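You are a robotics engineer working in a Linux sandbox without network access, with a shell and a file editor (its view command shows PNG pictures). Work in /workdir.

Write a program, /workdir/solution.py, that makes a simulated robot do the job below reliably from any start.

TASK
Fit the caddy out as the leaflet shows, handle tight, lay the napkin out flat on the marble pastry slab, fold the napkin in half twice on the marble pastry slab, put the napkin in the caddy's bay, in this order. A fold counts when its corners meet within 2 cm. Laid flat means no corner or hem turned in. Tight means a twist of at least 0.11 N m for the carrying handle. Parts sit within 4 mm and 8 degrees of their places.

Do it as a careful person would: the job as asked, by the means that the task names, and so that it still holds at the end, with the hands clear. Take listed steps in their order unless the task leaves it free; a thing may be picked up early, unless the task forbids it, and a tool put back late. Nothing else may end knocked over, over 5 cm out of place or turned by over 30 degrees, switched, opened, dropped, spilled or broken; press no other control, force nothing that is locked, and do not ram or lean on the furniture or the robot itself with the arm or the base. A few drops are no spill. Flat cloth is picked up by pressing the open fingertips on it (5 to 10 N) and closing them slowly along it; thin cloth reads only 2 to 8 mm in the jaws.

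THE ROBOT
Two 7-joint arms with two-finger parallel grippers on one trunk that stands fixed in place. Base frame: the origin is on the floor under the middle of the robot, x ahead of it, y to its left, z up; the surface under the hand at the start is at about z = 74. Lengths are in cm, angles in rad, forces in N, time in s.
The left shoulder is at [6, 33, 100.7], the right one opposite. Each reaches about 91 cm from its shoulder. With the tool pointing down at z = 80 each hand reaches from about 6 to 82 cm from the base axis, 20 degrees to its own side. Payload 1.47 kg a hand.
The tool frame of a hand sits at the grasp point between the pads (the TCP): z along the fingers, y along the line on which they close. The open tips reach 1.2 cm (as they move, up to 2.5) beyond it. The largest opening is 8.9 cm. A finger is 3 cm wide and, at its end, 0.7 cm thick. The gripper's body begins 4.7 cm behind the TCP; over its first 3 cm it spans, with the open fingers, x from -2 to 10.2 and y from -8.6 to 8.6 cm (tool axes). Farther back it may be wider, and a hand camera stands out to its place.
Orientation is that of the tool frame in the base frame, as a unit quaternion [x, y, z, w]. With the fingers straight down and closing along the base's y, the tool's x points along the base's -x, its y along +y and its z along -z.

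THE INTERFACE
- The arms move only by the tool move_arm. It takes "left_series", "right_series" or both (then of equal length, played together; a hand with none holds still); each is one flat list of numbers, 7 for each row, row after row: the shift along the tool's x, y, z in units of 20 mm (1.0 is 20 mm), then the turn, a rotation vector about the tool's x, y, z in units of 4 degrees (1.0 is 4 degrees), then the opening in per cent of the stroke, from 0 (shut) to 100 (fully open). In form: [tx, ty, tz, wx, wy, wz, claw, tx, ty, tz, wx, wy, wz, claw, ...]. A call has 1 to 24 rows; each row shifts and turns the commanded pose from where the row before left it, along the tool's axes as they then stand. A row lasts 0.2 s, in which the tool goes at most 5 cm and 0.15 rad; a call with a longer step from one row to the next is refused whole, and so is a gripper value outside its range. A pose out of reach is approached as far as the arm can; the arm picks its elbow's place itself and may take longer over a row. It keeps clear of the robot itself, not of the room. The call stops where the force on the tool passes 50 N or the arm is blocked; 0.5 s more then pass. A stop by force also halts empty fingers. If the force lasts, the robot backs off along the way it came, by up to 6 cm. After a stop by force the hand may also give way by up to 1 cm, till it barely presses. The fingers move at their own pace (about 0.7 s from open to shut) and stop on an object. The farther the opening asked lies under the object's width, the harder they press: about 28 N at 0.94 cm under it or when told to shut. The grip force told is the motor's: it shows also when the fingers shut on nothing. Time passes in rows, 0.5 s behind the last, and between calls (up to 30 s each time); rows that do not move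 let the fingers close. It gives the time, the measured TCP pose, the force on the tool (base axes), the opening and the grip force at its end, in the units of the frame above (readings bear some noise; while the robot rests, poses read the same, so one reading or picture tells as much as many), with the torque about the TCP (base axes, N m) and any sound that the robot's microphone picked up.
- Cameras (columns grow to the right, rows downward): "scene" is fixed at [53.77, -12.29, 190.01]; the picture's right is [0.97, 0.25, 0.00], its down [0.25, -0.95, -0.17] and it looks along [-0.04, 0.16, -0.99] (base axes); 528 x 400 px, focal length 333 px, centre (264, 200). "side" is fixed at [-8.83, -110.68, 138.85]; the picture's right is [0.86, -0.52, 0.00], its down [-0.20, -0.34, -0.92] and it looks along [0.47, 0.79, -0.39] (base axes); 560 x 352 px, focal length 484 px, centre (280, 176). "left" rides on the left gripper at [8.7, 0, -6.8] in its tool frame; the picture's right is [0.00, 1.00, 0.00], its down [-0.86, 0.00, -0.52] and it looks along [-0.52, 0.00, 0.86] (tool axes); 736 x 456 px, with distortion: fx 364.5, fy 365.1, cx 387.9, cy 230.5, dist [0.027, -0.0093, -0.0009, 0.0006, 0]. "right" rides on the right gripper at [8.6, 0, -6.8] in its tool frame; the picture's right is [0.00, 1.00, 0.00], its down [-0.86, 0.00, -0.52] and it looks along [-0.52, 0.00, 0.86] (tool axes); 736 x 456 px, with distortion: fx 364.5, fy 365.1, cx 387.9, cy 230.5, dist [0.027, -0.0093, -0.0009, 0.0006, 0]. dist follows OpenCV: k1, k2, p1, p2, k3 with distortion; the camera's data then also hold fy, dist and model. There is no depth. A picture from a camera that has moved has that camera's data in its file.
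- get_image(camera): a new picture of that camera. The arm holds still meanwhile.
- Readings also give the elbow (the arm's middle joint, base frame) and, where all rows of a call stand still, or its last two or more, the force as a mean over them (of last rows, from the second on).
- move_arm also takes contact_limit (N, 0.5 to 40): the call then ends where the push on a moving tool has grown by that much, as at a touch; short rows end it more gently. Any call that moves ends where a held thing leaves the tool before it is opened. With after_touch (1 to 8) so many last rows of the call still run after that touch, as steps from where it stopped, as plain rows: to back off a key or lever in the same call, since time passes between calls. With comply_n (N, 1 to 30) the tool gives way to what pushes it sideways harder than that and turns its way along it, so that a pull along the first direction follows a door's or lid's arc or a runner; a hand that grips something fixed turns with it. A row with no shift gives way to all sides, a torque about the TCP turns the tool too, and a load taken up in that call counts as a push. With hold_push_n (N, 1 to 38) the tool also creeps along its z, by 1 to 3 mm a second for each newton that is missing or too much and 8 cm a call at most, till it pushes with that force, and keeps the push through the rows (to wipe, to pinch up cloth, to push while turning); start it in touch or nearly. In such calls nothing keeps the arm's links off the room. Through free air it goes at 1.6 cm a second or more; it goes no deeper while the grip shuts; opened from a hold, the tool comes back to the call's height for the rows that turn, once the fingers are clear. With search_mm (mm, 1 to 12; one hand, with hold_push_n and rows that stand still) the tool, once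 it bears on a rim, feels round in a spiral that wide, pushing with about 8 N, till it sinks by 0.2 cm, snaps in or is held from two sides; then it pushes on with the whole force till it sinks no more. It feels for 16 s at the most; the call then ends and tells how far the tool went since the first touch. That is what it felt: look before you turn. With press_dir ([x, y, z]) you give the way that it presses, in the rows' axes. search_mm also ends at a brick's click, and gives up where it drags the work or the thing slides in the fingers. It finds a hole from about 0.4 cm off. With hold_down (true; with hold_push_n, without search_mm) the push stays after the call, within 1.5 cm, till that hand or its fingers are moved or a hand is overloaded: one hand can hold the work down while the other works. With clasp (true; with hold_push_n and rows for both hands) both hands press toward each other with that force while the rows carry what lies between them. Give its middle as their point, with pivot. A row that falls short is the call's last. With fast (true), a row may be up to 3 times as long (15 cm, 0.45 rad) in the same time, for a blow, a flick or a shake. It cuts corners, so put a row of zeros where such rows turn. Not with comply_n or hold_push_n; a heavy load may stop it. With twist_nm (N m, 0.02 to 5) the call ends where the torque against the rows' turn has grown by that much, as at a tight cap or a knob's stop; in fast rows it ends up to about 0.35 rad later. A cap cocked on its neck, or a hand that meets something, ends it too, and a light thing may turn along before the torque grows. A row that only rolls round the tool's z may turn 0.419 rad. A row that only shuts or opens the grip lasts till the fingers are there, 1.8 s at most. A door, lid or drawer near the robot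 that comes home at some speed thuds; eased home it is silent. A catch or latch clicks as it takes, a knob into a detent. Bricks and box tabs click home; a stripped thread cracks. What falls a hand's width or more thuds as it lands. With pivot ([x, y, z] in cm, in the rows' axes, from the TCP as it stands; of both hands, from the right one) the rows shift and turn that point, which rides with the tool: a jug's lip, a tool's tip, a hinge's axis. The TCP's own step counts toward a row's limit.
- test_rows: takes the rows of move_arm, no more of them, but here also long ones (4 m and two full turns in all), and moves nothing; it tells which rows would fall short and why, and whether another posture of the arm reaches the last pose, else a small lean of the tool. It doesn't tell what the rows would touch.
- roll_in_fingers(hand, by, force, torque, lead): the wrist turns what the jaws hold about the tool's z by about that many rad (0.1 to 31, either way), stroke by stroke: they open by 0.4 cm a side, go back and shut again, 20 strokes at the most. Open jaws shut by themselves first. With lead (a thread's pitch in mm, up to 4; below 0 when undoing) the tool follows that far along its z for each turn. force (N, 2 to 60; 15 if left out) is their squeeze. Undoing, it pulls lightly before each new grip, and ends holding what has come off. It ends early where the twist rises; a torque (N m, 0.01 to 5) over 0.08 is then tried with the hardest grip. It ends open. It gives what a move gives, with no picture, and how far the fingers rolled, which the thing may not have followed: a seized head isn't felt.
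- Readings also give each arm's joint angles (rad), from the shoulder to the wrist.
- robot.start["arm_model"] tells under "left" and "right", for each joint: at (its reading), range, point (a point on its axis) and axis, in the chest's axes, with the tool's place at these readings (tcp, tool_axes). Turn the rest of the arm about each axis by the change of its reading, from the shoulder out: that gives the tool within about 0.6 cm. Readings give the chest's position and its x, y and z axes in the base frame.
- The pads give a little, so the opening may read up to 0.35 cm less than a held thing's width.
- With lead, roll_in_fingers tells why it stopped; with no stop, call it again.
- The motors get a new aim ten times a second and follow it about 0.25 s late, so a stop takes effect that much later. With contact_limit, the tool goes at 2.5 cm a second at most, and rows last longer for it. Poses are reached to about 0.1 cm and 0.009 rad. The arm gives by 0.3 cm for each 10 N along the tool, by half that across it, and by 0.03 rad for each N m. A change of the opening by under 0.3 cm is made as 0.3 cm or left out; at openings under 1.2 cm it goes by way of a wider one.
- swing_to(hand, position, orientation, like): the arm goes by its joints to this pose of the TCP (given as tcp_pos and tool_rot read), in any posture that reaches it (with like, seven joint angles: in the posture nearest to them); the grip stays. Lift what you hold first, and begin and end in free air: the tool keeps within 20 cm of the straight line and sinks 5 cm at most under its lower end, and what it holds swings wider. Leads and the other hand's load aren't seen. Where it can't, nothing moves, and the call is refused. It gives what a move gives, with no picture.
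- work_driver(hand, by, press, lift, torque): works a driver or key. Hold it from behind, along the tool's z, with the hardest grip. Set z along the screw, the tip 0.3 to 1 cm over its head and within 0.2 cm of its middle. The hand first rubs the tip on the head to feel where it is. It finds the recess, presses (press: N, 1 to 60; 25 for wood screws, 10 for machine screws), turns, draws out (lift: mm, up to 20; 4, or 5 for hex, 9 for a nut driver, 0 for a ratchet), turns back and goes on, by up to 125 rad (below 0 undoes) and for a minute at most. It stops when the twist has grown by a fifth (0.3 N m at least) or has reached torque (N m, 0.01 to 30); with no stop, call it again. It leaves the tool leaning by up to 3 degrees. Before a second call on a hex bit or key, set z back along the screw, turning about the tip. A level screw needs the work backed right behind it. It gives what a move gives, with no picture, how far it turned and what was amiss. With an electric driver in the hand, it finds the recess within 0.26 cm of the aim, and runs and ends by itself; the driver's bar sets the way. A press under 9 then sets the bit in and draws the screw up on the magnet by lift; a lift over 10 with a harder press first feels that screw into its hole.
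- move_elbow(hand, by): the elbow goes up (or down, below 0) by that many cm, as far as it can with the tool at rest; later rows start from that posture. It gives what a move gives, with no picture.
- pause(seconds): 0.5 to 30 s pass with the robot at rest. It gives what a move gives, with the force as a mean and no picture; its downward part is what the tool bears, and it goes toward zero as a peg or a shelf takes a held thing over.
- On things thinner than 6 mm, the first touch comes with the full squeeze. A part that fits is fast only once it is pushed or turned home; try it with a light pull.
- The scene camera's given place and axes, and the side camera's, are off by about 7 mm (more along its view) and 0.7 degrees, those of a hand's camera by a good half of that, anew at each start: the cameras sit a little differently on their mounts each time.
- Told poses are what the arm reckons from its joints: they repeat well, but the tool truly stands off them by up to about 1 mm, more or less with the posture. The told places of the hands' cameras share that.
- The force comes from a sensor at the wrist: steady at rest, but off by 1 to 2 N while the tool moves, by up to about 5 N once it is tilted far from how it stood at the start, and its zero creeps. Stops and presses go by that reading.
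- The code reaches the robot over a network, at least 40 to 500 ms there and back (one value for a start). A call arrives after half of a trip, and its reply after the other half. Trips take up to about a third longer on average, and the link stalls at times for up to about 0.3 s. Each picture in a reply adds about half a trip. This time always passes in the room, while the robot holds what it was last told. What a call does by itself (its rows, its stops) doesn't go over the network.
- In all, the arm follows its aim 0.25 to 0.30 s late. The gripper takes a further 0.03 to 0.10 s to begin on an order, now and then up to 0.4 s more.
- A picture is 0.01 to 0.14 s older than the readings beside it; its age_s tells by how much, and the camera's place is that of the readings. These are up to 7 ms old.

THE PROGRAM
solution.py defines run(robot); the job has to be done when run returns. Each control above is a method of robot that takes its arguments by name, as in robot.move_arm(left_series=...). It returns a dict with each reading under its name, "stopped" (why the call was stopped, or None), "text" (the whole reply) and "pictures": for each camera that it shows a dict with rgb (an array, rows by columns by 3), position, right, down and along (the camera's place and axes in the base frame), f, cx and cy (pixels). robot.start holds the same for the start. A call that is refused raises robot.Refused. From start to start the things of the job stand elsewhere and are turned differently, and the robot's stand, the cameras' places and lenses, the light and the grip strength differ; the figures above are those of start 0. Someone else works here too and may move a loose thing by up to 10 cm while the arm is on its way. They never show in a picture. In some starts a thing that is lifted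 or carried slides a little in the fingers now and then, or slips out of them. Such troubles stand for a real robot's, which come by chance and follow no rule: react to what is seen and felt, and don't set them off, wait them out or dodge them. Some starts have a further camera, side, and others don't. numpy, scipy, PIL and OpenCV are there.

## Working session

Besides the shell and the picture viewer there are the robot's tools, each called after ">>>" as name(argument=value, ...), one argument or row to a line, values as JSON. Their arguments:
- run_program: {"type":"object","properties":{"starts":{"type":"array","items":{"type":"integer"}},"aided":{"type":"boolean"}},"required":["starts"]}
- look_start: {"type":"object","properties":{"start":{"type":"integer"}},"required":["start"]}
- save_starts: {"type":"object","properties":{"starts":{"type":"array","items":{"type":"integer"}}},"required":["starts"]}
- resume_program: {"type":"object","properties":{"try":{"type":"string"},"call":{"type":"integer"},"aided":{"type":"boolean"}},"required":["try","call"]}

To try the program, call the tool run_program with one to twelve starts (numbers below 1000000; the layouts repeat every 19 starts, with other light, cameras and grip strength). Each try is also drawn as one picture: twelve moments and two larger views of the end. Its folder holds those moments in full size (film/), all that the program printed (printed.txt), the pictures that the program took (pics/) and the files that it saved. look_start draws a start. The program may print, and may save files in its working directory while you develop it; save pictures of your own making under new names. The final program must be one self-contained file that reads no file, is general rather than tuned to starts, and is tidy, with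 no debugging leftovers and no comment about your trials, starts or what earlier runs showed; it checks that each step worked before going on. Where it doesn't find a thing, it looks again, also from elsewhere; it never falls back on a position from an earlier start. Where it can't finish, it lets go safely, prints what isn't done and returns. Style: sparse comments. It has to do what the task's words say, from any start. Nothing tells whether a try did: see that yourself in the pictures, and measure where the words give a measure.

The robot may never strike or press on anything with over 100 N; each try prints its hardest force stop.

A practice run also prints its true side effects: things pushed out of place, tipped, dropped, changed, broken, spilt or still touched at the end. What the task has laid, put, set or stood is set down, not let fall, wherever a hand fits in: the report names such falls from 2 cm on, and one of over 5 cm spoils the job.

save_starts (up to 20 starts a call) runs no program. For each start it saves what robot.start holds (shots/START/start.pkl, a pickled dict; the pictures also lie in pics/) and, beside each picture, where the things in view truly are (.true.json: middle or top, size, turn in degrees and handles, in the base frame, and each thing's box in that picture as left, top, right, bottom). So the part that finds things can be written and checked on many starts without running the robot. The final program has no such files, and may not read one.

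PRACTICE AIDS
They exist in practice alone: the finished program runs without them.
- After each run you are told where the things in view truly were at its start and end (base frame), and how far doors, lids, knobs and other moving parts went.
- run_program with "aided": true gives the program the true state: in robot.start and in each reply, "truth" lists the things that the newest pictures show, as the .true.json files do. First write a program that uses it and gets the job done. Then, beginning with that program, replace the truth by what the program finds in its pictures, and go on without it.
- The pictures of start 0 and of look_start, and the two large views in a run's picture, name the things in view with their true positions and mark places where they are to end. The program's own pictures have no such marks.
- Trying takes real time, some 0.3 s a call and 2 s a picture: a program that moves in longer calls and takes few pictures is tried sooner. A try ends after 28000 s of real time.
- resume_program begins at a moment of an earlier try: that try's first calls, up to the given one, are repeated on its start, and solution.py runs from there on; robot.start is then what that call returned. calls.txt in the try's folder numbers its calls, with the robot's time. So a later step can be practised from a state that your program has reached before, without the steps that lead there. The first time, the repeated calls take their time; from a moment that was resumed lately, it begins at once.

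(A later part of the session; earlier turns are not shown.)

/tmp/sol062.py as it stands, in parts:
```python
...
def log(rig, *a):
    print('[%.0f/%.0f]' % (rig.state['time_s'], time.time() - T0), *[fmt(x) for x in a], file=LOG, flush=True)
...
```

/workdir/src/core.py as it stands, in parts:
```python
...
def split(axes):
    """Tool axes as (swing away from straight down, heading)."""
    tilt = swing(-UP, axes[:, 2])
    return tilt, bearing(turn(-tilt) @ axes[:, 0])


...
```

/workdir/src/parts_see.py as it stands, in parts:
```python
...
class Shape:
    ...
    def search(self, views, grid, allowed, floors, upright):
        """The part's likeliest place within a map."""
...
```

```bash
cd /workdir; cat > q10.py <<'E'
import glob,sys,re
from collections import Counter
tot=Counter()
for run in sys.argv[1:]:
    for f in sorted(glob.glob(f'runs/{run}_start*/log.txt')):
        last=None; seen=False
        for l in open(f):
            m=re.search(r'\] LAY (\w+) (.*)',l)
            if m: last=m; seen=False; tot[m[1]]+=1
            if 'LOOK' in l: last=None
            if 'out of reach, appr' in l and not seen:
                seen=True; s=int(f.split('start')[1].split('/')[0])
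                print(run,s,s%19,last and last[1],last and re.sub(r' lean.*q1',' q1',last[2])[:110],'|',re.sub(r'hand out of reach, approached as far as the arm can:|\(1 is at the shoulder\)','',l.strip())[:230])
print(tot)
E
python q10.py 061 062 063 064 065 066 | cut -c1-380
```

```text
061 58 1 part [55.12, -30.39] -118 17.3 sense 1 ['right', 'left'] to [-9.14, -17.0] -90 lean [0.12, 0.24] [0.12, 0.42] best  | [162/406]   ! left  row 19 (row 19: the arm would meet the other arm; short by 1.7 cm and 0.0 rad)
061 63 6 part [41.99, -21.52] -139 8.69 sense 1 ['right', 'left'] to [-8.87, -15.69] -92 lean [0.36, 0.36] [0.36, 0.36] best | [182/595]   ! left  row 1 (row 1: the arm would meet the other arm; short by 3.0 cm and 0.0 rad)
061 63 6 hem [38.64, -17.45] 162 28.6 sense 1 ['right', 'left'] to [-11.59, 0.84] 178 lean [0.01, 0.01] [0.03, 0.02] best [ | [321/955]   ! left  row 11 (row 11: joint 1 at its end ; short by 1.6 cm and 0.035 rad)
061 63 6 part [58.08, -10.49] -175 11.3 sense 1 ['right', 'left'] to [-7.56, -15.73] -92 lean [0.24, 0.12] [0.24, 0.36] best | [400/1260]   ! left  row 1 (row 1: the arm would meet the other arm; short by 2.9 cm and 0.0 rad)
061 64 7 stow [48.93, -49.42] -90 0.0 sense -1 ['right'] to [-5.87, 44.68] 97 lean [1.2] [0.33] best [2, 'stow'] tag [1.81,  | [792/2443]   ! right  row 7 (row 7: joint 1 at its end ; short by 1.7 cm and 0.017 rad)
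061 64 7 tip [40.98, 7.82] -135 0.0 sense 1 ['right'] to [-17.86, -15.42] -120 lean [0.0] [0.0] best [0, 'tip'] tag [8.1, 4 | [835/2609]   ! right  row 5 (row 5: joint 1 at its end ; short by 0.9 cm and 0.0 rad)
061 65 8 half [35.3, -25.72] -178 28.59 sense 1 ['right', 'left'] to [-10.85, 0.0] 180 lean [0.02, 0.02] [0.0, 0.0] best [2, | [370/1051]   ! left  row 4 (row 4: joint 1 at its end ; short by 0.8 cm and 0.0 rad)
061 68 11 part [49.33, -34.31] -140 20.34 sense -1 ['right', 'left'] to [-8.65, 19.99] 90 lean [0.12, 0.02] [0.1, 0.23] best  | [277/796]   ! left  row 19 (row 19: the arm would meet the other arm; short by 3.5 cm and 0.052 rad)
061 68 11 part [50.93, -22.14] 163 9.72 sense 1 ['right', 'left'] to [-11.1, -12.12] -105 lean [0.36, 0.36] [0.36, 0.42] best | [393/1209]   ! left  row 2 (row 2: the arm would meet the other arm; short by 2.2 cm and 0.017 rad)
061 68 11 part [46.1, -26.3] 155 19.26 sense 1 ['right', 'left'] to [-6.48, -13.34] -105 lean [0.02, 0.02] [0.12, 0.36] best  | [431/1324]   ! left  row 1 (row 1: the arm would meet the other arm; short by 2.6 cm and 0.017 rad)
062 63 6 chord [61.54, -29.35] -126 15.19 sense 1 ['right', 'left'] to [0.49, -16.2] -90 q1 [-0.5, -0.1] cpu 3.12 tests [1, ' | [97/209]   ! left  row 13 (row 13: the arm is stretched; short by 0.6 cm and 0.0 rad) [1.1, 1.4, 0.5, 0.3, -0.7, 1.4, 1.3] [-1.3, 0.9, 1.3, 2.2, -1.1, 1.1, 0.7]
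062 70 13 hem [26.91, -14.14] -179 28.6 sense -1 ['right', 'left'] to [-2.49, -12.0] -90 q1 [0.9, 0.6] cpu 0.46 tests [1] | [646/1596]   ! left  row 5 (row 5: joint 1 at its end ; short by 3.5 cm and 0.035 rad) [3.1, -1.0, -1.6, 1.2, -1.1, 1.6, -2.0] [0.6, -0.6, 0.1, 2.5, 0.1, 1.2, 0.7]
062 71 14 chord [37.8, -6.68] 77 16.54 sense -1 ['left', 'right'] to [-18.2, -2.49] 180 q1 [-0.4, 0.4] cpu 3.81 tests [1] | [203/526]   ! left  row 17 (row 17: the arm would meet the other arm; short by 3.3 cm and 0.0 rad) [-0.3, -0.5, 1.2, 2.1, 0.4, 1.1, 0.5] [0.4, 0.3, 0.2, 2.2, -0.1, 0.6, 0.8]
062 71 14 chord [59.88, -8.66] 76 21.18 sense -1 ['left', 'right'] to [-3.51, -18.2] -90 q1 [-0.7, -0.2] cpu 2.06 tests [1] | [343/1026]   ! left  row 3 (row 3: the arm would meet the other arm; short by 1.5 cm and 0.0 rad) [1.0, 1.1, 0.8, 0.9, -0.8, 1.3, 1.6] [-0.4, 0.3, 0.4, 2.1, -0.2, 0.8, 0.1]
062 72 15 part [47.1, -16.05] 90 15.23 sense -1 ['left', 'right'] to [-10.28, 2.41] -165 q1 [-0.5, 0.9] cpu 8.08 tests ['left | [144/314]   ! left  row 17 (row 17: the arm would meet the other arm; short by 4.1 cm and 0.0 rad) [-1.0, -0.6, 1.9, 2.0, 0.6, 0.8, 0.6] [0.8, 0.7, -0.6, 1.7, 0.4, 1.1, 0.1]
062 72 15 part [57.2, -17.06] 80 18.28 sense -1 ['left', 'right'] to [-19.98, -3.72] -180 q1 [-0.6, 0.9] cpu 8.62 tests [1, ' | [168/357]   ! left  row 15 (row 15: the arm would meet the other arm; short by 3.2 cm and 0.0 rad) [-1.3, -0.6, 2.1, 1.9, 0.6, 0.6, 0.3] [0.7, 0.8, -0.6, 1.5, 0.5, 1.0, 0.2]
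062 72 15 part [67.48, -19.27] 72 15.4 sense -1 ['left', 'right'] to [-10.26, 2.32] -165 q1 [-0.6, 0.9] cpu 4.72 tests [1] | [351/961]   ! left  row 17 (row 17: the arm would meet the other arm; short by 0.8 cm and 0.0 rad) [0.3, 0.8, 0.7, 1.4, -0.8, 0.9, 0.9] [0.4, 1.2, -0.5, 0.8, 0.5, 1.3, 0.3]
062 73 16 chord [51.36, -34.13] -122 25.14 sense 1 ['right', 'left'] to [-19.2, -3.5] -180 q1 [-2.0, 1.8] cpu 3.22 tests ['lef | [399/1231]   ! left  row 16 (row 16: the arm would meet the other arm; short by 3.4 cm and 0.0 rad) [0.3, 0.9, 1.1, 1.3, -0.8, 1.4, 0.8] [0.4, 0.7, -0.7, 1.8, 0.5, 0.9, -3.1]
062 74 17 chord [61.3, -24.62] -123 15.18 sense 1 ['right', 'left'] to [-1.5, -14.2] -90 q1 [0.2, -0.0] cpu 4.25 tests [1] | [84/184]   ! left  row 2 (row 2: the arm would meet the other arm; short by 0.8 cm and 0.035 rad) [0.5, -0.3, 0.2, 2.0, 0.0, 1.4, 0.7] [-0.0, 0.6, 1.1, 1.2, -0.5, 1.5, 1.0]
062 74 17 chord [42.24, -23.48] 65 20.56 sense -1 ['left', 'right'] to [-17.2, 2.5] 180 q1 [0.6, -1.9] cpu 0.9 tests [1, 1, 1, | [116/274]   ! left  row 17 (row 17: the arm would meet the other arm; short by 1.2 cm and 0.017 rad) [1.2, 0.4, -0.1, 1.8, -0.1, 0.8, 0.7] [-2.1, -0.4, 2.2, 2.3, 0.5, 0.7, 0.2]
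062 74 17 chord [44.7, -23.29] 62 16.78 sense -1 ['left', 'right'] to [-17.2, 2.5] 180 q1 [0.4, -1.9] cpu 1.3 tests [1, 1] | [190/521]   ! left  row 16 (row 16: the arm would meet the other arm; short by 1.9 cm and 0.017 rad) [0.9, 0.3, 0.1, 1.9, -0.2, 0.8, 0.7] [-2.1, -0.6, 2.1, 2.1, 0.7, 0.9, 0.1]
062 74 17 part [40.59, -9.73] -8 11.37 sense -1 ['left', 'right'] to [-10.12, -14.0] -90 q1 [0.4, -0.8] cpu 3.02 tests ['left | [265/800]   ! left  row 16 (row 16: the arm would meet the other arm; short by 0.2 cm and 0.07 rad) [0.9, -0.6, 0.1, 2.3, -0.1, 1.3, 0.9] [-1.8, -0.8, 1.8, 1.0, 1.0, 2.2, 0.4]
062 74 17 chord [37.87, -0.3] 69 17.73 sense 1 ['left', 'right'] to [19.2, 2.5] 0 q1 [-0.1, -0.4] cpu 1.37 tests ['left row 13 | [317/1010]   ! left  row 13 (row 13: the arm would meet the other arm; short by 2.4 cm and 0.035 rad) [0.4, -0.2, 0.5, 2.5, 0.1, 0.8, 0.4] [-1.4, -0.9, 1.9, 2.0, 1.1, 1.1, 0.3]
062 74 17 chord [35.91, -1.07] -120 14.83 sense -1 ['right', 'left'] to [-1.5, 18.2] 90 q1 [-0.1, -0.4] cpu 1.28 tests ['left  | [363/1211]   ! left  row 1 (row 1: the arm would meet the other arm; short by 2.3 cm and 0.0 rad) [0.2, -0.1, 0.5, 2.5, 0.1, 0.7, 0.7] [-1.7, -0.9, 2.1, 1.5, 0.8, 1.2, 0.3]
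062 74 17 hem [48.01, -14.31] -8 27.54 sense -1 ['left', 'right'] to [-15.0, 0.5] 180 q1 [-0.5, -1.5] cpu 1.39 tests [1, 1,  | [577/2631]   ! right  row 3 (row 3: the arm would meet the robot's body; short by 1.4 cm and 0.0 rad) [0.1, -0.1, 0.9, 2.5, 0.1, 0.7, -0.6] [-1.7, 2.0, 1.9, 2.9, -1.4, 2.0, -0.3]
062 74 17 stroke [29.17, -25.4] -133 0.0 sense 1 ['right'] to [-15.38, -11.09] -133 q1 [-0.6, -1.1] cpu 0.02 tests [1] | [623/2718]   ! right  row 6 (row 6: the arm would meet the robot's body; short by 0.1 cm and 0.0 rad) [-0.6, -0.7, 0.2, 2.3, 0.2, 1.2, -0.2] [-1.7, 1.6, 1.6, 2.9, -1.5, 1.6, 2.0]
063 78 2 None None | [216/400]   ! left  row 10 (row 10: the arm would meet the robot's body; short by 3.6 cm and 0.07 rad) [-0.3, -0.4, 1.1, 2.8, 1.7, 0.1, -2.8] [0.1, -0.7, -0.3, 2.3, -0.2, 1.2, 0.2]
063 85 9 stroke [26.97, -36.11] -90 0.0 sense 1 ['right'] to [-17.56, -11.61] -90 q1 [0.9, -0.7] cpu 0.02 tests [1] | [1481/3136]   ! left  row 1 (row 1: the arm would meet the other arm; short by 3.2 cm and 0.0 rad) [0.9, 1.3, 1.2, 0.7, -1.2, 1.3, 1.6] [-0.7, 0.4, 0.6, 1.9, -0.3, 1.0, 0.0]
063 89 13 None None | [108/190]   ! left  row 7 (row 7: the arm would meet the robot's body; short by 0.6 cm and 0.0 rad) [1.9, 1.2, -0.6, 2.7, 1.3, -0.8, 0.8] [-0.2, -0.6, -0.1, 2.3, -0.0, 1.2, 0.1]
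063 91 15 None None | [222/372]   ! left  row 4 (row 4: joint 6, 7 at its end ; short by 1.1 cm and 0.035 rad) [0.6, 0.7, -0.0, 0.5, 3.0, -1.6, -3.1] [0.3, -0.7, -0.4, 2.3, -0.4, 1.2, 0.3]
064 101 6 hem [37.57, -15.33] 170 28.6 sense 1 ['right', 'left'] to [-13.0, 0.49] -180 q1 [0.9, 0.2] cpu 1.84 tests [1] | [157/457]   ! left  row 11 (row 11: joint 1 at its end ; short by 2.6 cm and 0.035 rad) [3.1, -1.0, -1.5, 1.0, -1.2, 1.6, -0.6] [-0.4, 0.5, 0.6, 1.1, -0.3, 1.6, 1.7]
064 101 6 hem [30.16, -19.29] -177 28.59 sense 1 ['right', 'left'] to [-13.0, 0.49] -180 q1 [1.1, 0.3] cpu 0.41 tests [1] | [491/1308]   ! left  row 11 (row 11: joint 1 at its end ; short by 1.4 cm and 0.017 rad) [3.1, -1.0, -1.6, 1.1, -1.2, 1.6, -0.5] [-0.4, 0.5, 0.7, 1.2, -0.3, 1.6, 1.7]
064 101 6 hem [49.76, -18.32] 4 28.6 sense -1 ['left', 'right'] to [-13.0, 0.49] -180 q1 [1.3, 0.3] cpu 0.17 tests [1] | [549/1469]   ! left  row 8 (row 8: joint 1 at its end ; short by 1.8 cm and 0.017 rad) [3.1, -1.0, -1.6, 1.1, -1.1, 1.6, 2.7] [0.2, 0.3, -0.2, 1.3, 0.1, 1.5, -1.6]
064 103 8 stroke [46.47, -24.11] 180 28.93 sense 1 ['right', 'left'] to [-8.2, 0.34] 180 q1 [-0.2, -0.3] cpu 0.06 tests [1] | [477/1373]   ! left  row 12 (row 12: joint 1, 6 at its end ; short by 3.7 cm and 0.122 rad) [3.1, -1.2, -1.5, 1.5, 1.9, -1.7, -2.7] [-0.4, 0.1, 0.3, 2.4, -0.1, 0.6, 1.5]
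064 105 10 fold [53.42, -54.56] -92 0.0 sense -1 ['right'] to [4.65, 3.74] 88 q1 [-0.3, 0.3] cpu 0.02 tests [1] | [378/1070]   ! right  row 15 (row 15: the arm is stretched; short by 2.4 cm and 0.0 rad) [-0.3, -0.6, -0.0, 2.4, -0.0, 1.2, 0.0] [-0.8, 1.6, -0.6, 0.4, 1.3, 2.2, -0.8]
066 224 15 stow [51.99, -49.47] -90 0.0 sense -1 ['right'] to [-3.59, 40.31] 94 q1 [-0.0, 0.8] cpu 0.09 tests [1, 1] | [550/1520]   ! right  row 8 (row 8: joint 1 at its end ; short by 1.0 cm and 0.0 rad) [-0.5, -0.6, 0.2, 2.3, 0.1, 1.2, -0.1] [3.1, -1.2, -1.6, 1.3, -1.3, 1.6, 1.2]
Counter({'stroke': 309, 'hem': 128, 'tip': 126, 'part': 95, 'slide': 93, 'chord': 82, 'turn': 69, 'half': 57, 'stow': 41, 'fold': 36, 'touch': 31})
```

```bash
cd /workdir; for s in 193 194 195 196 197 200 201 202 204 224; do echo "== $s"; grep -h "SEAM\|HEM\|RELEASED\|GAP\|FELT" runs/066_start$s/log.txt | sed -e 's/^\[[0-9/]*\] //' -e 's/\(m [0-9]\.[0-9][0-9]\)[0-9]*/\1/' -e 's/, /,/g' | cut -c1-200; done
```

```text
== 193
SEAM [[1.02,-19.41],[2.51,13.48]] 0.58
HEM 16 [40.23,-29.49] 179.99 [[0.8,-19.4,0.1],[2.7,13.9,0.1],[-12.7,-15.0,11.7],[-12.7,16.0,13.0]]
RELEASED 17 half 1 3.4 [[0.8,-16.7,0.1],[0.3,16.9,0.1],[-5.4,-15.0,1.7],[-5.4,16.8,0.3]]
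GAP 18 1 1.49 0.85 m 0.94 doubt 0.0 seen [[-0.1,0.1],[0.3,0.1],[0.7,0.0]] q [[0.3,0.2,1.4],[0.1,-0.5,0.1]]
FELT 1 0.04 1.49 [[0.3,0.2,1.4],[0.1,-0.5,0.1]]
GAP 19 1 1.29 1.25 m 0.91 doubt 0.0 seen [[1.5,-0.1],[0.2,0.1],[0.4,0.1]] q [[0.7,0.7,0.7],[-0.0,-0.1,0.1]]
FELT 1 0.0 1.29 [[0.7,0.7,0.7],[-0.0,-0.1,0.1]]
RELEASED 23 fold -1 3.4 [[1.0,5.1,0.1],[1.8,4.5,0.3],[0.7,4.4,0.2],[1.7,5.0,0.1]]
GAP 24 2 1.17 1.45 m 0.93 doubt 0.0 seen [[0.1,0.1],[0.1,0.5],[0.4,1.5],[0.5,0.2]] q [[0.0,0.4,0.3],[1.1,0.5,0.2],[0.1,-0.1,0.1],[0.8,-0.2,0.1]]
FELT 2 0.05 1.12 [[-0.1,0.4,0.2],[1.0,0.5,0.2],[0.0,-0.0,0.1],[0.8,-0.1,0.1]]
GAP 29 2 1.06 0.25 m 0.95 doubt 0.0 seen [[0.2,0.2],[0.1,0.5]] q [[0.1,0.6,1.8],[-0.1,0.6,1.7],[0.7,0.5,1.7],[0.6,1.3,1.7]]
FELT 2 0.04 0.95 [[0.1,0.6,1.8],[0.0,0.7,1.7],[0.7,0.5,1.7],[0.6,1.3,1.7]]
== 194
SEAM [[3.0,-17.93],[3.15,14.91]] 0.28
HEM 16 [40.27,-31.55] 180.06 [[3.0,-18.2,0.1],[3.0,14.8,0.1],[-10.6,-13.4,9.6],[-12.7,15.7,12.9]]
RELEASED 17 half 1 2.3 [[0.4,-16.7,0.1],[0.0,16.5,0.1],[-1.8,-16.2,0.2],[0.3,15.7,0.2]]
GAP 18 1 0.73 0.84 m 0.95 doubt 0.0 seen [[-0.0,0.2],[0.5,0.1],[0.0,-0.5]] q [[-0.0,0.2,0.2],[0.2,-0.5,0.1]]
FELT 1 0.06 0.73 [[0.2,0.1,0.2],[0.4,-0.6,0.1]]
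GAP 19 1 2.11 2.05 m 0.91 doubt 0.0 seen [[1.9,-0.3],[0.2,0.3],[-0.0,0.5]] q [[2.0,0.0,0.3],[-0.1,0.1,0.1]]
FELT 1 0.01 2.12 [[2.1,-0.1,0.3],[0.0,0.1,0.1]]
RELEASED 23 fold -1 2.3 [[0.5,6.4,0.1],[1.6,5.0,1.8],[0.9,4.2,0.1],[1.5,5.8,0.1]]
GAP 24 2 2.46 2.1700000762939453 m 0.80 doubt 0.0 seen [[-0.4,0.2],[0.4,0.7],[-0.1,1.9],[0.6,0.1]] q [[-0.0,1.2,1.8],[0.1,0.4,0.1],[1.1,-0.3,0.1],[0.6,1.9,0.1]]
FELT 2 0.05 2.24 [[-0.2,0.6,1.5],[-0.0,0.5,0.1],[1.0,-0.1,0.1],[0.6,2.0,0.1]]
GAP 29 2 2.71 0.8500000238418579 m 0.76 doubt 0.0 seen [[0.1,-0.3],[0.0,0.1]] q [[0.3,0.1,3.1],[0.2,0.1,1.7],[0.8,1.4,1.7],[0.6,2.4,1.7]]
FELT 2 -0.03 2.5 [[0.4,-0.4,2.6],[0.4,-0.4,1.7],[0.8,1.4,1.7],[0.7,1.9,1.7]]
== 195
SEAM [[2.24,-17.22],[2.31,15.67]] 0.43
HEM 17 [45.19,-19.39] 179.97 [[2.2,-17.2,0.3],[1.9,15.9,0.1],[-12.5,-14.7,12.4],[-12.6,16.3,11.6]]
RELEASED 18 half 1 3.4 [[0.6,-16.5,0.1],[-0.3,16.8,0.1],[0.2,-15.9,0.2],[-0.3,16.2,0.5]]
GAP 19 1 1.14 0.88 m 0.94 doubt 0.0 seen [[-0.5,0.2],[0.4,0.4],[0.1,-0.2]] q [[-0.3,0.2,0.1],[0.6,-0.5,0.1]]
FELT 1 0.06 1.22 [[-0.3,0.2,0.1],[0.7,-0.5,0.1]]
GAP 20 1 0.32 0.53 m 0.93 doubt 0.0 seen [[-0.2,-0.2],[0.1,0.2],[-0.2,0.4]] q [[-0.1,0.2,0.2],[-0.4,0.3,0.2]]
FELT 1 0.07 0.32 [[0.1,-0.0,0.2],[-0.2,0.1,0.2]]
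RELEASED 24 fold -1 3.4 [[1.0,5.1,0.1],[1.5,4.6,0.5],[1.2,4.9,0.1],[1.2,5.3,0.7]]
GAP 25 2 0.81 0.78 m 0.94 doubt 0.0 seen [[-0.0,-0.2],[0.4,0.4],[-0.0,0.3],[0.3,0.5]] q [[0.3,-0.1,0.7],[-0.0,0.6,0.5],[0.3,0.3,0.1],[0.5,0.1,0.1]]
FELT 2 0.08 0.81 [[0.2,0.0,0.6],[-0.1,0.7,0.5],[0.4,0.2,0.1],[0.2,0.4,0.1]]
GAP 30 2 1.04 0.22 m 0.95 doubt 0.0 seen [[0.4,0.4],[0.4,0.2]] q [[0.4,0.3,2.5],[0.4,0.7,2.4],[0.2,0.5,1.8],[1.0,0.7,1.7]]
FELT 2 0.06 0.96 [[0.5,0.4,2.5],[0.4,0.7,2.4],[0.3,0.5,1.8],[1.0,0.7,1.7]]
== 196
SEAM [[1.6,-16.75],[1.45,16.67]] 0.45
HEM 17 [54.81,-19.43] -0.06 [[1.5,-16.6,0.1],[1.6,16.7,0.1],[-12.6,-16.7,11.5],[-12.6,15.9,11.2]]
RELEASED 18 half 1 2.3 [[0.5,-16.4,0.1],[0.4,16.8,0.1],[-1.3,-16.9,0.7],[-0.6,16.2,0.3]]
GAP 20 1 2.12 2.21 m 0.68 doubt 0.0 seen [[0.4,-0.6],[0.0,0.1],[1.1,-0.7]] q [[1.7,-0.7,0.2],[-0.3,-0.1,0.1]]
FELT 1 0.03 1.22 [[0.6,-0.6,0.3],[-0.5,-0.1,0.1]]
GAP 21 1 0.81 0.51 m 0.93 doubt 0.0 seen [[-0.0,0.2],[0.4,0.2],[-0.1,0.0]] q [[0.1,0.5,0.2],[0.1,-0.3,0.1]]
FELT 1 0.06 0.81 [[-0.0,0.6,0.2],[0.0,-0.2,0.1]]
RELEASED 25 fold -1 2.3 [[1.1,-5.7,1.8],[1.4,-5.8,0.1],[1.6,-5.1,0.9],[0.7,-5.8,0.2]]
GAP 26 2 1.73 0.59 m 0.94 doubt 0.0 seen [[0.2,-0.0],[0.1,0.2],[0.6,-0.0],[0.6,0.4]] q [[0.3,0.1,1.8],[-0.2,0.7,0.9],[0.7,0.1,0.2],[0.0,0.0,0.1]]
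FELT 2 0.08 1.63 [[0.3,0.0,1.7],[-0.2,0.6,0.8],[0.7,-0.0,0.2],[0.0,-0.1,0.1]]
GAP 31 2 1.63 0.43 m 0.93 doubt 0.0 seen [[-0.0,0.1],[0.4,0.3]] q [[0.1,0.3,2.8],[0.5,0.4,2.6],[0.0,0.4,1.7],[1.1,-0.3,1.7]]
FELT 2 0.08 1.54 [[0.1,0.2,2.8],[0.5,0.3,2.6],[0.0,0.4,1.7],[1.0,-0.3,1.7]]
== 197
SEAM [[1.59,-15.84],[0.73,16.65]] 0.49
HEM 22 [51.82,-26.53] -0.02 [[1.4,-16.3,0.1],[0.9,16.6,0.1],[-12.6,-16.2,11.7],[-12.6,15.2,12.5]]
RELEASED 23 half 1 3.4 [[0.1,-16.6,0.1],[0.5,16.3,0.1],[-0.5,-15.8,1.0],[-0.1,15.8,1.4]]
GAP 24 1 1.97 0.76 m 0.86 doubt 0.0 seen [[0.1,-0.1],[0.1,0.1],[0.8,-0.1]] q [[-0.6,1.3,0.3],[0.1,-0.6,0.1]]
FELT 1 0.05 1.87 [[-0.7,1.3,0.4],[-0.1,-0.5,0.1]]
GAP 25 1 0.51 0.78 m 0.93 doubt 0.0 seen [[0.2,-0.3],[0.5,0.5],[0.2,0.3]] q [[0.2,-0.2,0.6],[0.2,-0.1,0.1]]
FELT 1 0.03 0.42 [[0.1,-0.2,0.5],[0.0,-0.0,0.1]]
== 200
SEAM [[1.39,-16.95],[1.87,16.49]] 0.44
HEM 23 [63.79,-31.44] 0.02 [[1.3,-16.8,0.1],[1.9,15.9,0.4],[-12.6,-16.7,11.5],[-12.7,13.7,12.8]]
RELEASED 24 half 1 2.3 [[0.2,-16.5,0.1],[0.3,16.2,0.4],[-0.9,-16.7,0.7],[-0.7,15.4,2.0]]
GAP 26 1 1.72 1.98 m 0.91 doubt 0.0 seen [[-0.4,-0.3],[0.0,0.1],[1.6,-0.6]] q [[0.3,0.6,1.9],[-0.0,0.1,0.3]]
FELT 1 0.0 1.72 [[0.3,0.6,1.9],[-0.0,0.1,0.3]]
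GAP 27 1 0.3 0.51 m 0.95 doubt 0.0 seen [[-0.1,-0.0],[0.3,0.3],[-0.1,0.1]] q [[-0.1,-0.2,0.2],[0.1,-0.4,0.1]]
FELT 1 0.05 0.47 [[-0.3,-0.1,0.3],[0.0,-0.4,0.1]]
== 201
SEAM [[2.42,-12.92],[0.64,20.19]] 1.05
HEM 15 [40.55,-29.44] 180.09 [[3.6,-12.4,0.1],[0.5,20.2,0.2],[-12.7,-15.3,13.0],[-12.6,16.3,13.7]]
RELEASED 16 half 1 3.4 [[0.4,-16.0,0.1],[2.1,16.9,0.2],[-1.1,-15.5,1.0],[-0.6,17.0,1.4]]
GAP 17 1 1.57 2.04 m 0.85 doubt 0.44 seen [[1.1,-0.3],[0.3,0.4],[1.8,-0.2]] q [[1.2,-0.1,0.6],[-0.2,-0.7,0.2]]
FELT 1 -0.01 1.73 [[1.4,-0.4,0.8],[-0.2,-0.7,0.2]]
GAP 18 1 1.64 2.38 m 0.98 doubt 0.44 seen [[1.4,0.3],[0.3,0.3],[-0.4,-0.4]] q [[1.4,0.5,0.7],[-0.1,0.2,0.1]]
FELT 1 -0.01 1.73 [[1.5,0.4,0.7],[-0.1,0.1,0.1]]
RELEASED 22 fold -1 3.4 [[0.9,5.3,0.1],[1.7,5.1,0.2],[0.6,3.8,0.2],[1.8,3.3,0.1]]
GAP 23 2 2.19 1.9600000381469727 m 0.81 doubt 0.0 seen [[0.1,-0.0],[0.4,0.3],[1.0,1.6],[1.0,0.3]] q [[0.2,-0.1,0.2],[1.2,1.3,0.2],[1.0,-0.3,0.1],[0.0,1.7,0.1]]
FELT 2 0.01 2.19 [[0.1,-0.0,0.2],[1.2,1.4,0.2],[1.0,-0.2,0.1],[0.0,1.8,0.1]]
GAP 28 2 2.82 0.33 m 0.89 doubt 0.0 seen [[0.1,-0.0],[0.2,0.3]] q [[0.5,-0.1,2.0],[0.4,1.6,1.8],[0.6,1.3,1.7],[1.7,-1.0,1.7]]
FELT 2 -0.01 2.91 [[0.6,-0.3,2.0],[0.7,1.3,1.8],[0.5,1.7,1.8],[1.7,-1.0,1.7]]
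== 202
SEAM [[1.08,-17.24],[1.67,15.58]] 0.47
HEM 17 [38.32,-14.35] 180.0 [[1.5,-17.5,0.1],[1.9,15.2,0.1],[-12.6,-16.7,11.6],[-12.8,16.4,11.7]]
RELEASED 18 half 1 2.3 [[0.7,-16.6,0.1],[0.5,16.1,0.1],[-0.4,-16.5,0.2],[0.0,16.7,0.1]]
GAP 19 1 0.64 0.63 m 0.82 doubt 0.0 seen [[0.2,-0.3],[0.3,0.2],[0.5,-0.2]] q [[0.3,0.2,0.2],[0.1,-0.4,0.1]]
FELT 1 0.02 0.64 [[0.3,-0.0,0.2],[0.1,-0.6,0.1]]
GAP 20 1 0.41 0.55 m 0.93 doubt 0.0 seen [[-0.3,0.1],[-0.0,0.1],[0.2,-0.2]] q [[0.1,0.1,0.1],[-0.3,-0.0,0.1]]
FELT 1 0.05 0.41 [[0.2,0.1,0.1],[-0.2,-0.0,0.1]]
RELEASED 24 fold -1 2.3 [[1.2,5.7,0.1],[0.7,5.9,0.5],[0.7,5.5,0.2],[1.1,6.1,0.4]]
GAP 25 2 0.75 0.55 m 0.91 doubt 0.0 seen [[0.2,0.2],[0.2,0.1],[-0.2,0.5],[0.4,0.6]] q [[0.5,0.2,0.5],[0.1,-0.0,0.4],[0.5,0.6,0.2],[-0.0,0.4,0.1]]
FELT 2 0.08 0.75 [[0.4,0.3,0.5],[-0.0,-0.0,0.4],[0.4,0.6,0.2],[-0.1,0.4,0.1]]
GAP 30 2 1.9 2.319999933242798 m 0.68 doubt 0.0 seen [[0.1,1.2],[0.9,0.3]] q [[-0.1,1.2,2.0],[0.8,-0.0,1.8],[0.3,1.8,1.8],[1.3,0.2,1.7]]
FELT 2 0.07 1.29 [[0.1,0.5,2.0],[0.5,0.6,1.9],[0.8,-0.0,1.7],[1.3,0.2,1.7]]
== 204
SEAM [[0.37,-14.98],[-3.22,17.41]] 1.34
HEM 23 [58.73,-16.44] 0.04 [[0.5,-14.9,0.1],[-4.8,17.0,0.1],[-12.7,-15.9,11.6],[-12.5,15.6,10.5]]
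RELEASED 24 half 1 2.3 [[1.1,-16.2,0.1],[-1.9,16.2,0.1],[-0.7,-16.2,0.3],[-3.1,15.3,1.0]]
GAP 25 1 1.3 5.19 m 0.79 doubt 1.33 seen [[2.3,3.9],[2.4,1.2],[2.8,0.5]] q [[2.8,2.1,0.9],[3.8,1.8,0.1]]
FELT 1 0.0 1.3 [[2.8,2.1,0.9],[3.8,1.8,0.1]]
GAP 26 1 1.14 2.04 m 0.94 doubt 1.33 seen [[0.6,-0.2],[0.1,0.0],[-0.1,0.1]] q [[0.7,0.0,0.3],[-0.3,-0.2,0.1]]
FELT 1 0.03 1.06 [[0.5,0.1,0.3],[-0.4,-0.2,0.1]]
RELEASED 30 fold -1 2.3 [[1.0,-5.9,1.5],[0.1,-2.7,0.1],[0.8,-4.8,0.9],[0.4,-2.1,0.2]]
GAP 31 2 4.06 4.639999866485596 m 0.74 doubt 0.0 seen [[0.2,0.1],[0.1,0.2],[3.6,2.1],[0.7,2.0]] q [[0.2,0.2,1.5],[0.4,1.3,0.9],[0.7,4.0,0.2],[1.1,3.4,0.1]]
FELT 2 0.03 5.03 [[-0.8,-2.8,0.9],[-0.6,2.3,0.4],[-0.8,-1.6,0.3],[-0.3,1.1,0.1]]
== 224
SEAM [[1.85,-17.09],[2.51,16.74]] 0.84
HEM 19 [57.79,-26.44] -0.03 [[2.0,-17.1,0.1],[2.2,16.4,0.1],[-12.6,-16.2,11.5],[-12.6,16.8,12.0]]
RELEASED 20 half 1 2.3 [[0.3,-16.9,0.1],[0.4,16.5,0.1],[-0.7,-16.3,0.2],[-1.2,16.9,0.5]]
GAP 21 1 0.63 0.53 m 0.94 doubt 0.0 seen [[-0.3,0.3],[0.2,0.1],[-0.1,-0.2]] q [[0.1,-0.2,0.1],[-0.1,0.4,0.1]]
FELT 1 0.04 0.73 [[-0.2,-0.2,0.1],[-0.4,0.5,0.1]]
GAP 22 1 0.17 0.88 m 0.93 doubt 0.0 seen [[-0.3,-0.3],[0.4,0.1],[-0.3,-0.5]] q [[0.2,-0.3,0.2],[0.1,-0.2,0.1]]
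FELT 1 0.02 0.14 [[-0.2,-0.2,0.1],[-0.1,-0.3,0.1]]
RELEASED 28 fold -1 2.3 [[1.6,-5.8,1.1],[1.4,-6.1,0.1],[1.3,-5.9,1.1],[1.5,-6.0,0.1]]
GAP 29 2 1.06 0.63 m 0.94 doubt 0.0 seen [[0.1,0.1],[0.1,0.0],[0.1,-0.2],[0.2,0.4]] q [[-0.2,0.3,1.1],[0.1,0.1,1.1],[-0.1,0.1,0.1],[0.0,-0.1,0.1]]
FELT 2 0.07 1.06 [[-0.2,0.2,1.1],[0.1,-0.1,1.0],[0.0,-0.2,0.1],[-0.2,-0.0,0.1]]
```

```bash
cd /workdir; ls runs/066_start200 | grep -v view_; ls runs/066_start200/pics | head -8; head -c 1500 runs/066_start200/calls.txt; echo; cat runs/066_start200/pics/010*.json | head -c 900; df -h /workdir | tail -1
```

```text
calls.txt
film
film.png
log.txt
pics
printed.txt
solution.py
000_left.json
000_left.png
000_right.json
000_right.png
000_scene.json
000_scene.png
000_side.json
000_side.png
1 5.5 s move_arm
2 6.7 s pause
3 6.9 s get_image
4 8.2 s pause
5 8.4 s get_image
6 8.8 s get_image
7 10.8 s move_arm
8 12.0 s pause
9 12.2 s get_image
10 13.6 s pause
11 13.8 s get_image
12 16.8 s move_arm
13 21.1 s move_arm
14 22.4 s pause
15 22.6 s get_image
16 23.8 s move_arm
17 25.0 s pause
18 25.2 s get_image
19 29.9 s move_arm
20 31.9 s move_arm
21 33.1 s pause
22 33.4 s get_image
23 34.6 s move_arm
24 35.8 s pause
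25 36.0 s get_image
26 37.8 s move_arm
27 40.8 s move_arm
28 42.0 s pause
29 44.7 s move_arm
30 47.8 s move_arm
31 49.1 s pause
32 49.3 s get_image
33 54.5 s test_rows
34 62.9 s move_arm
35 64.8 s move_arm
36 66.3 s move_arm
37 70.1 s move_arm
38 73.8 s move_arm
39 74.9 s move_arm
40 78.3 s move_arm
41 79.5 s pause
42 79.7 s get_image
43 81.2 s test_rows
44 83.5 s test_rows
45 93.0 s move_arm
46 97.7 s move_arm
47 99.5 s move_arm
48 101.0 s move_arm
49 106.6 s move_arm
50 108.6 s move_arm
51 112.6 s move_arm
52 116.6 s move_arm
53 118.3 s pause
54 122.0 s move_arm
55 123.0 s move_arm
56 124.5 s move_arm
57 125.8 s move_arm
58 130.2 s move_arm
59 133.7 s move_arm
60 134.9 s pause
61 135.2 s get_image
62 137.4 s move_arm
63 138.6 s pause
64 138.8 s get_image
65 141.1 s test_rows
66 145.9 s move_arm
67 147.7 s move_arm
68 149.3 s move_arm
69 154.6 s move_arm
70 155.7 s move_arm
71 158.7 s move_arm
72 159.9 s pause
73 160.1 s get_image
74 161.3 s test_rows
75 161.6 s test_rows
76 161.9 s test_rows
77 162.1 s test_rows
78 163.2 s test_rows
79 168.1 s move_arm
80 1
{"position": [44.97, 37.63, 117.9], "right": [-0.1382, -0.9767, 0.1644], "down": [-0.8703, 0.0405, -0.4907], "along": [0.4727, -0.2108, -0.8557], "f": 364.5, "cx": 387.9, "cy": 230.5, "fy": 365.1, "dist": [0.027, -0.0093, -0.0009, 0.0006, 0], "model": "radial", "age_s": 0.045}/dev/vda        252G  8.8G   73G  11% /
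```

```bash
cd /workdir; python cv2_.py 066 6 0.5 203:12,13,14,15,16,17,18,19,20,21 206:15,16,17,18,19,20,21 197:14,15,16,17,18,19 2>&1 | tail -2; cat cv2_.py | head -30
```

```text
"""python cv2_.py RUN cols scale start:k,k : full raw pictures with true corners"""
import sys; from lv import *
ns=lib('core'); ims=[];L=[]
for a in sys.argv[4:]:
    s,ks=a.split(':')
    for k in ks.split(','):
        v=load(glob.glob(f'runs/{sys.argv[1]}*_start{s}/view_{int(k):03d}_*.pkl')[0],ns); im=v.rgb[:,:,::-1].copy()
        if 'napkin' in v.truth:
            for q in v.truth['napkin']['own_corners']:
                p=v.project(np.array(q)); 
                if abs(p).max()<2000: cv2.circle(im,tuple(int(t) for t in p),3,(0,0,255),1)
        ims.append(im); L.append(f'{s}#{k} {v.hand}')
mont(ims,int(sys.argv[2]),'/tmp/a.png',L,float(sys.argv[3]))
```

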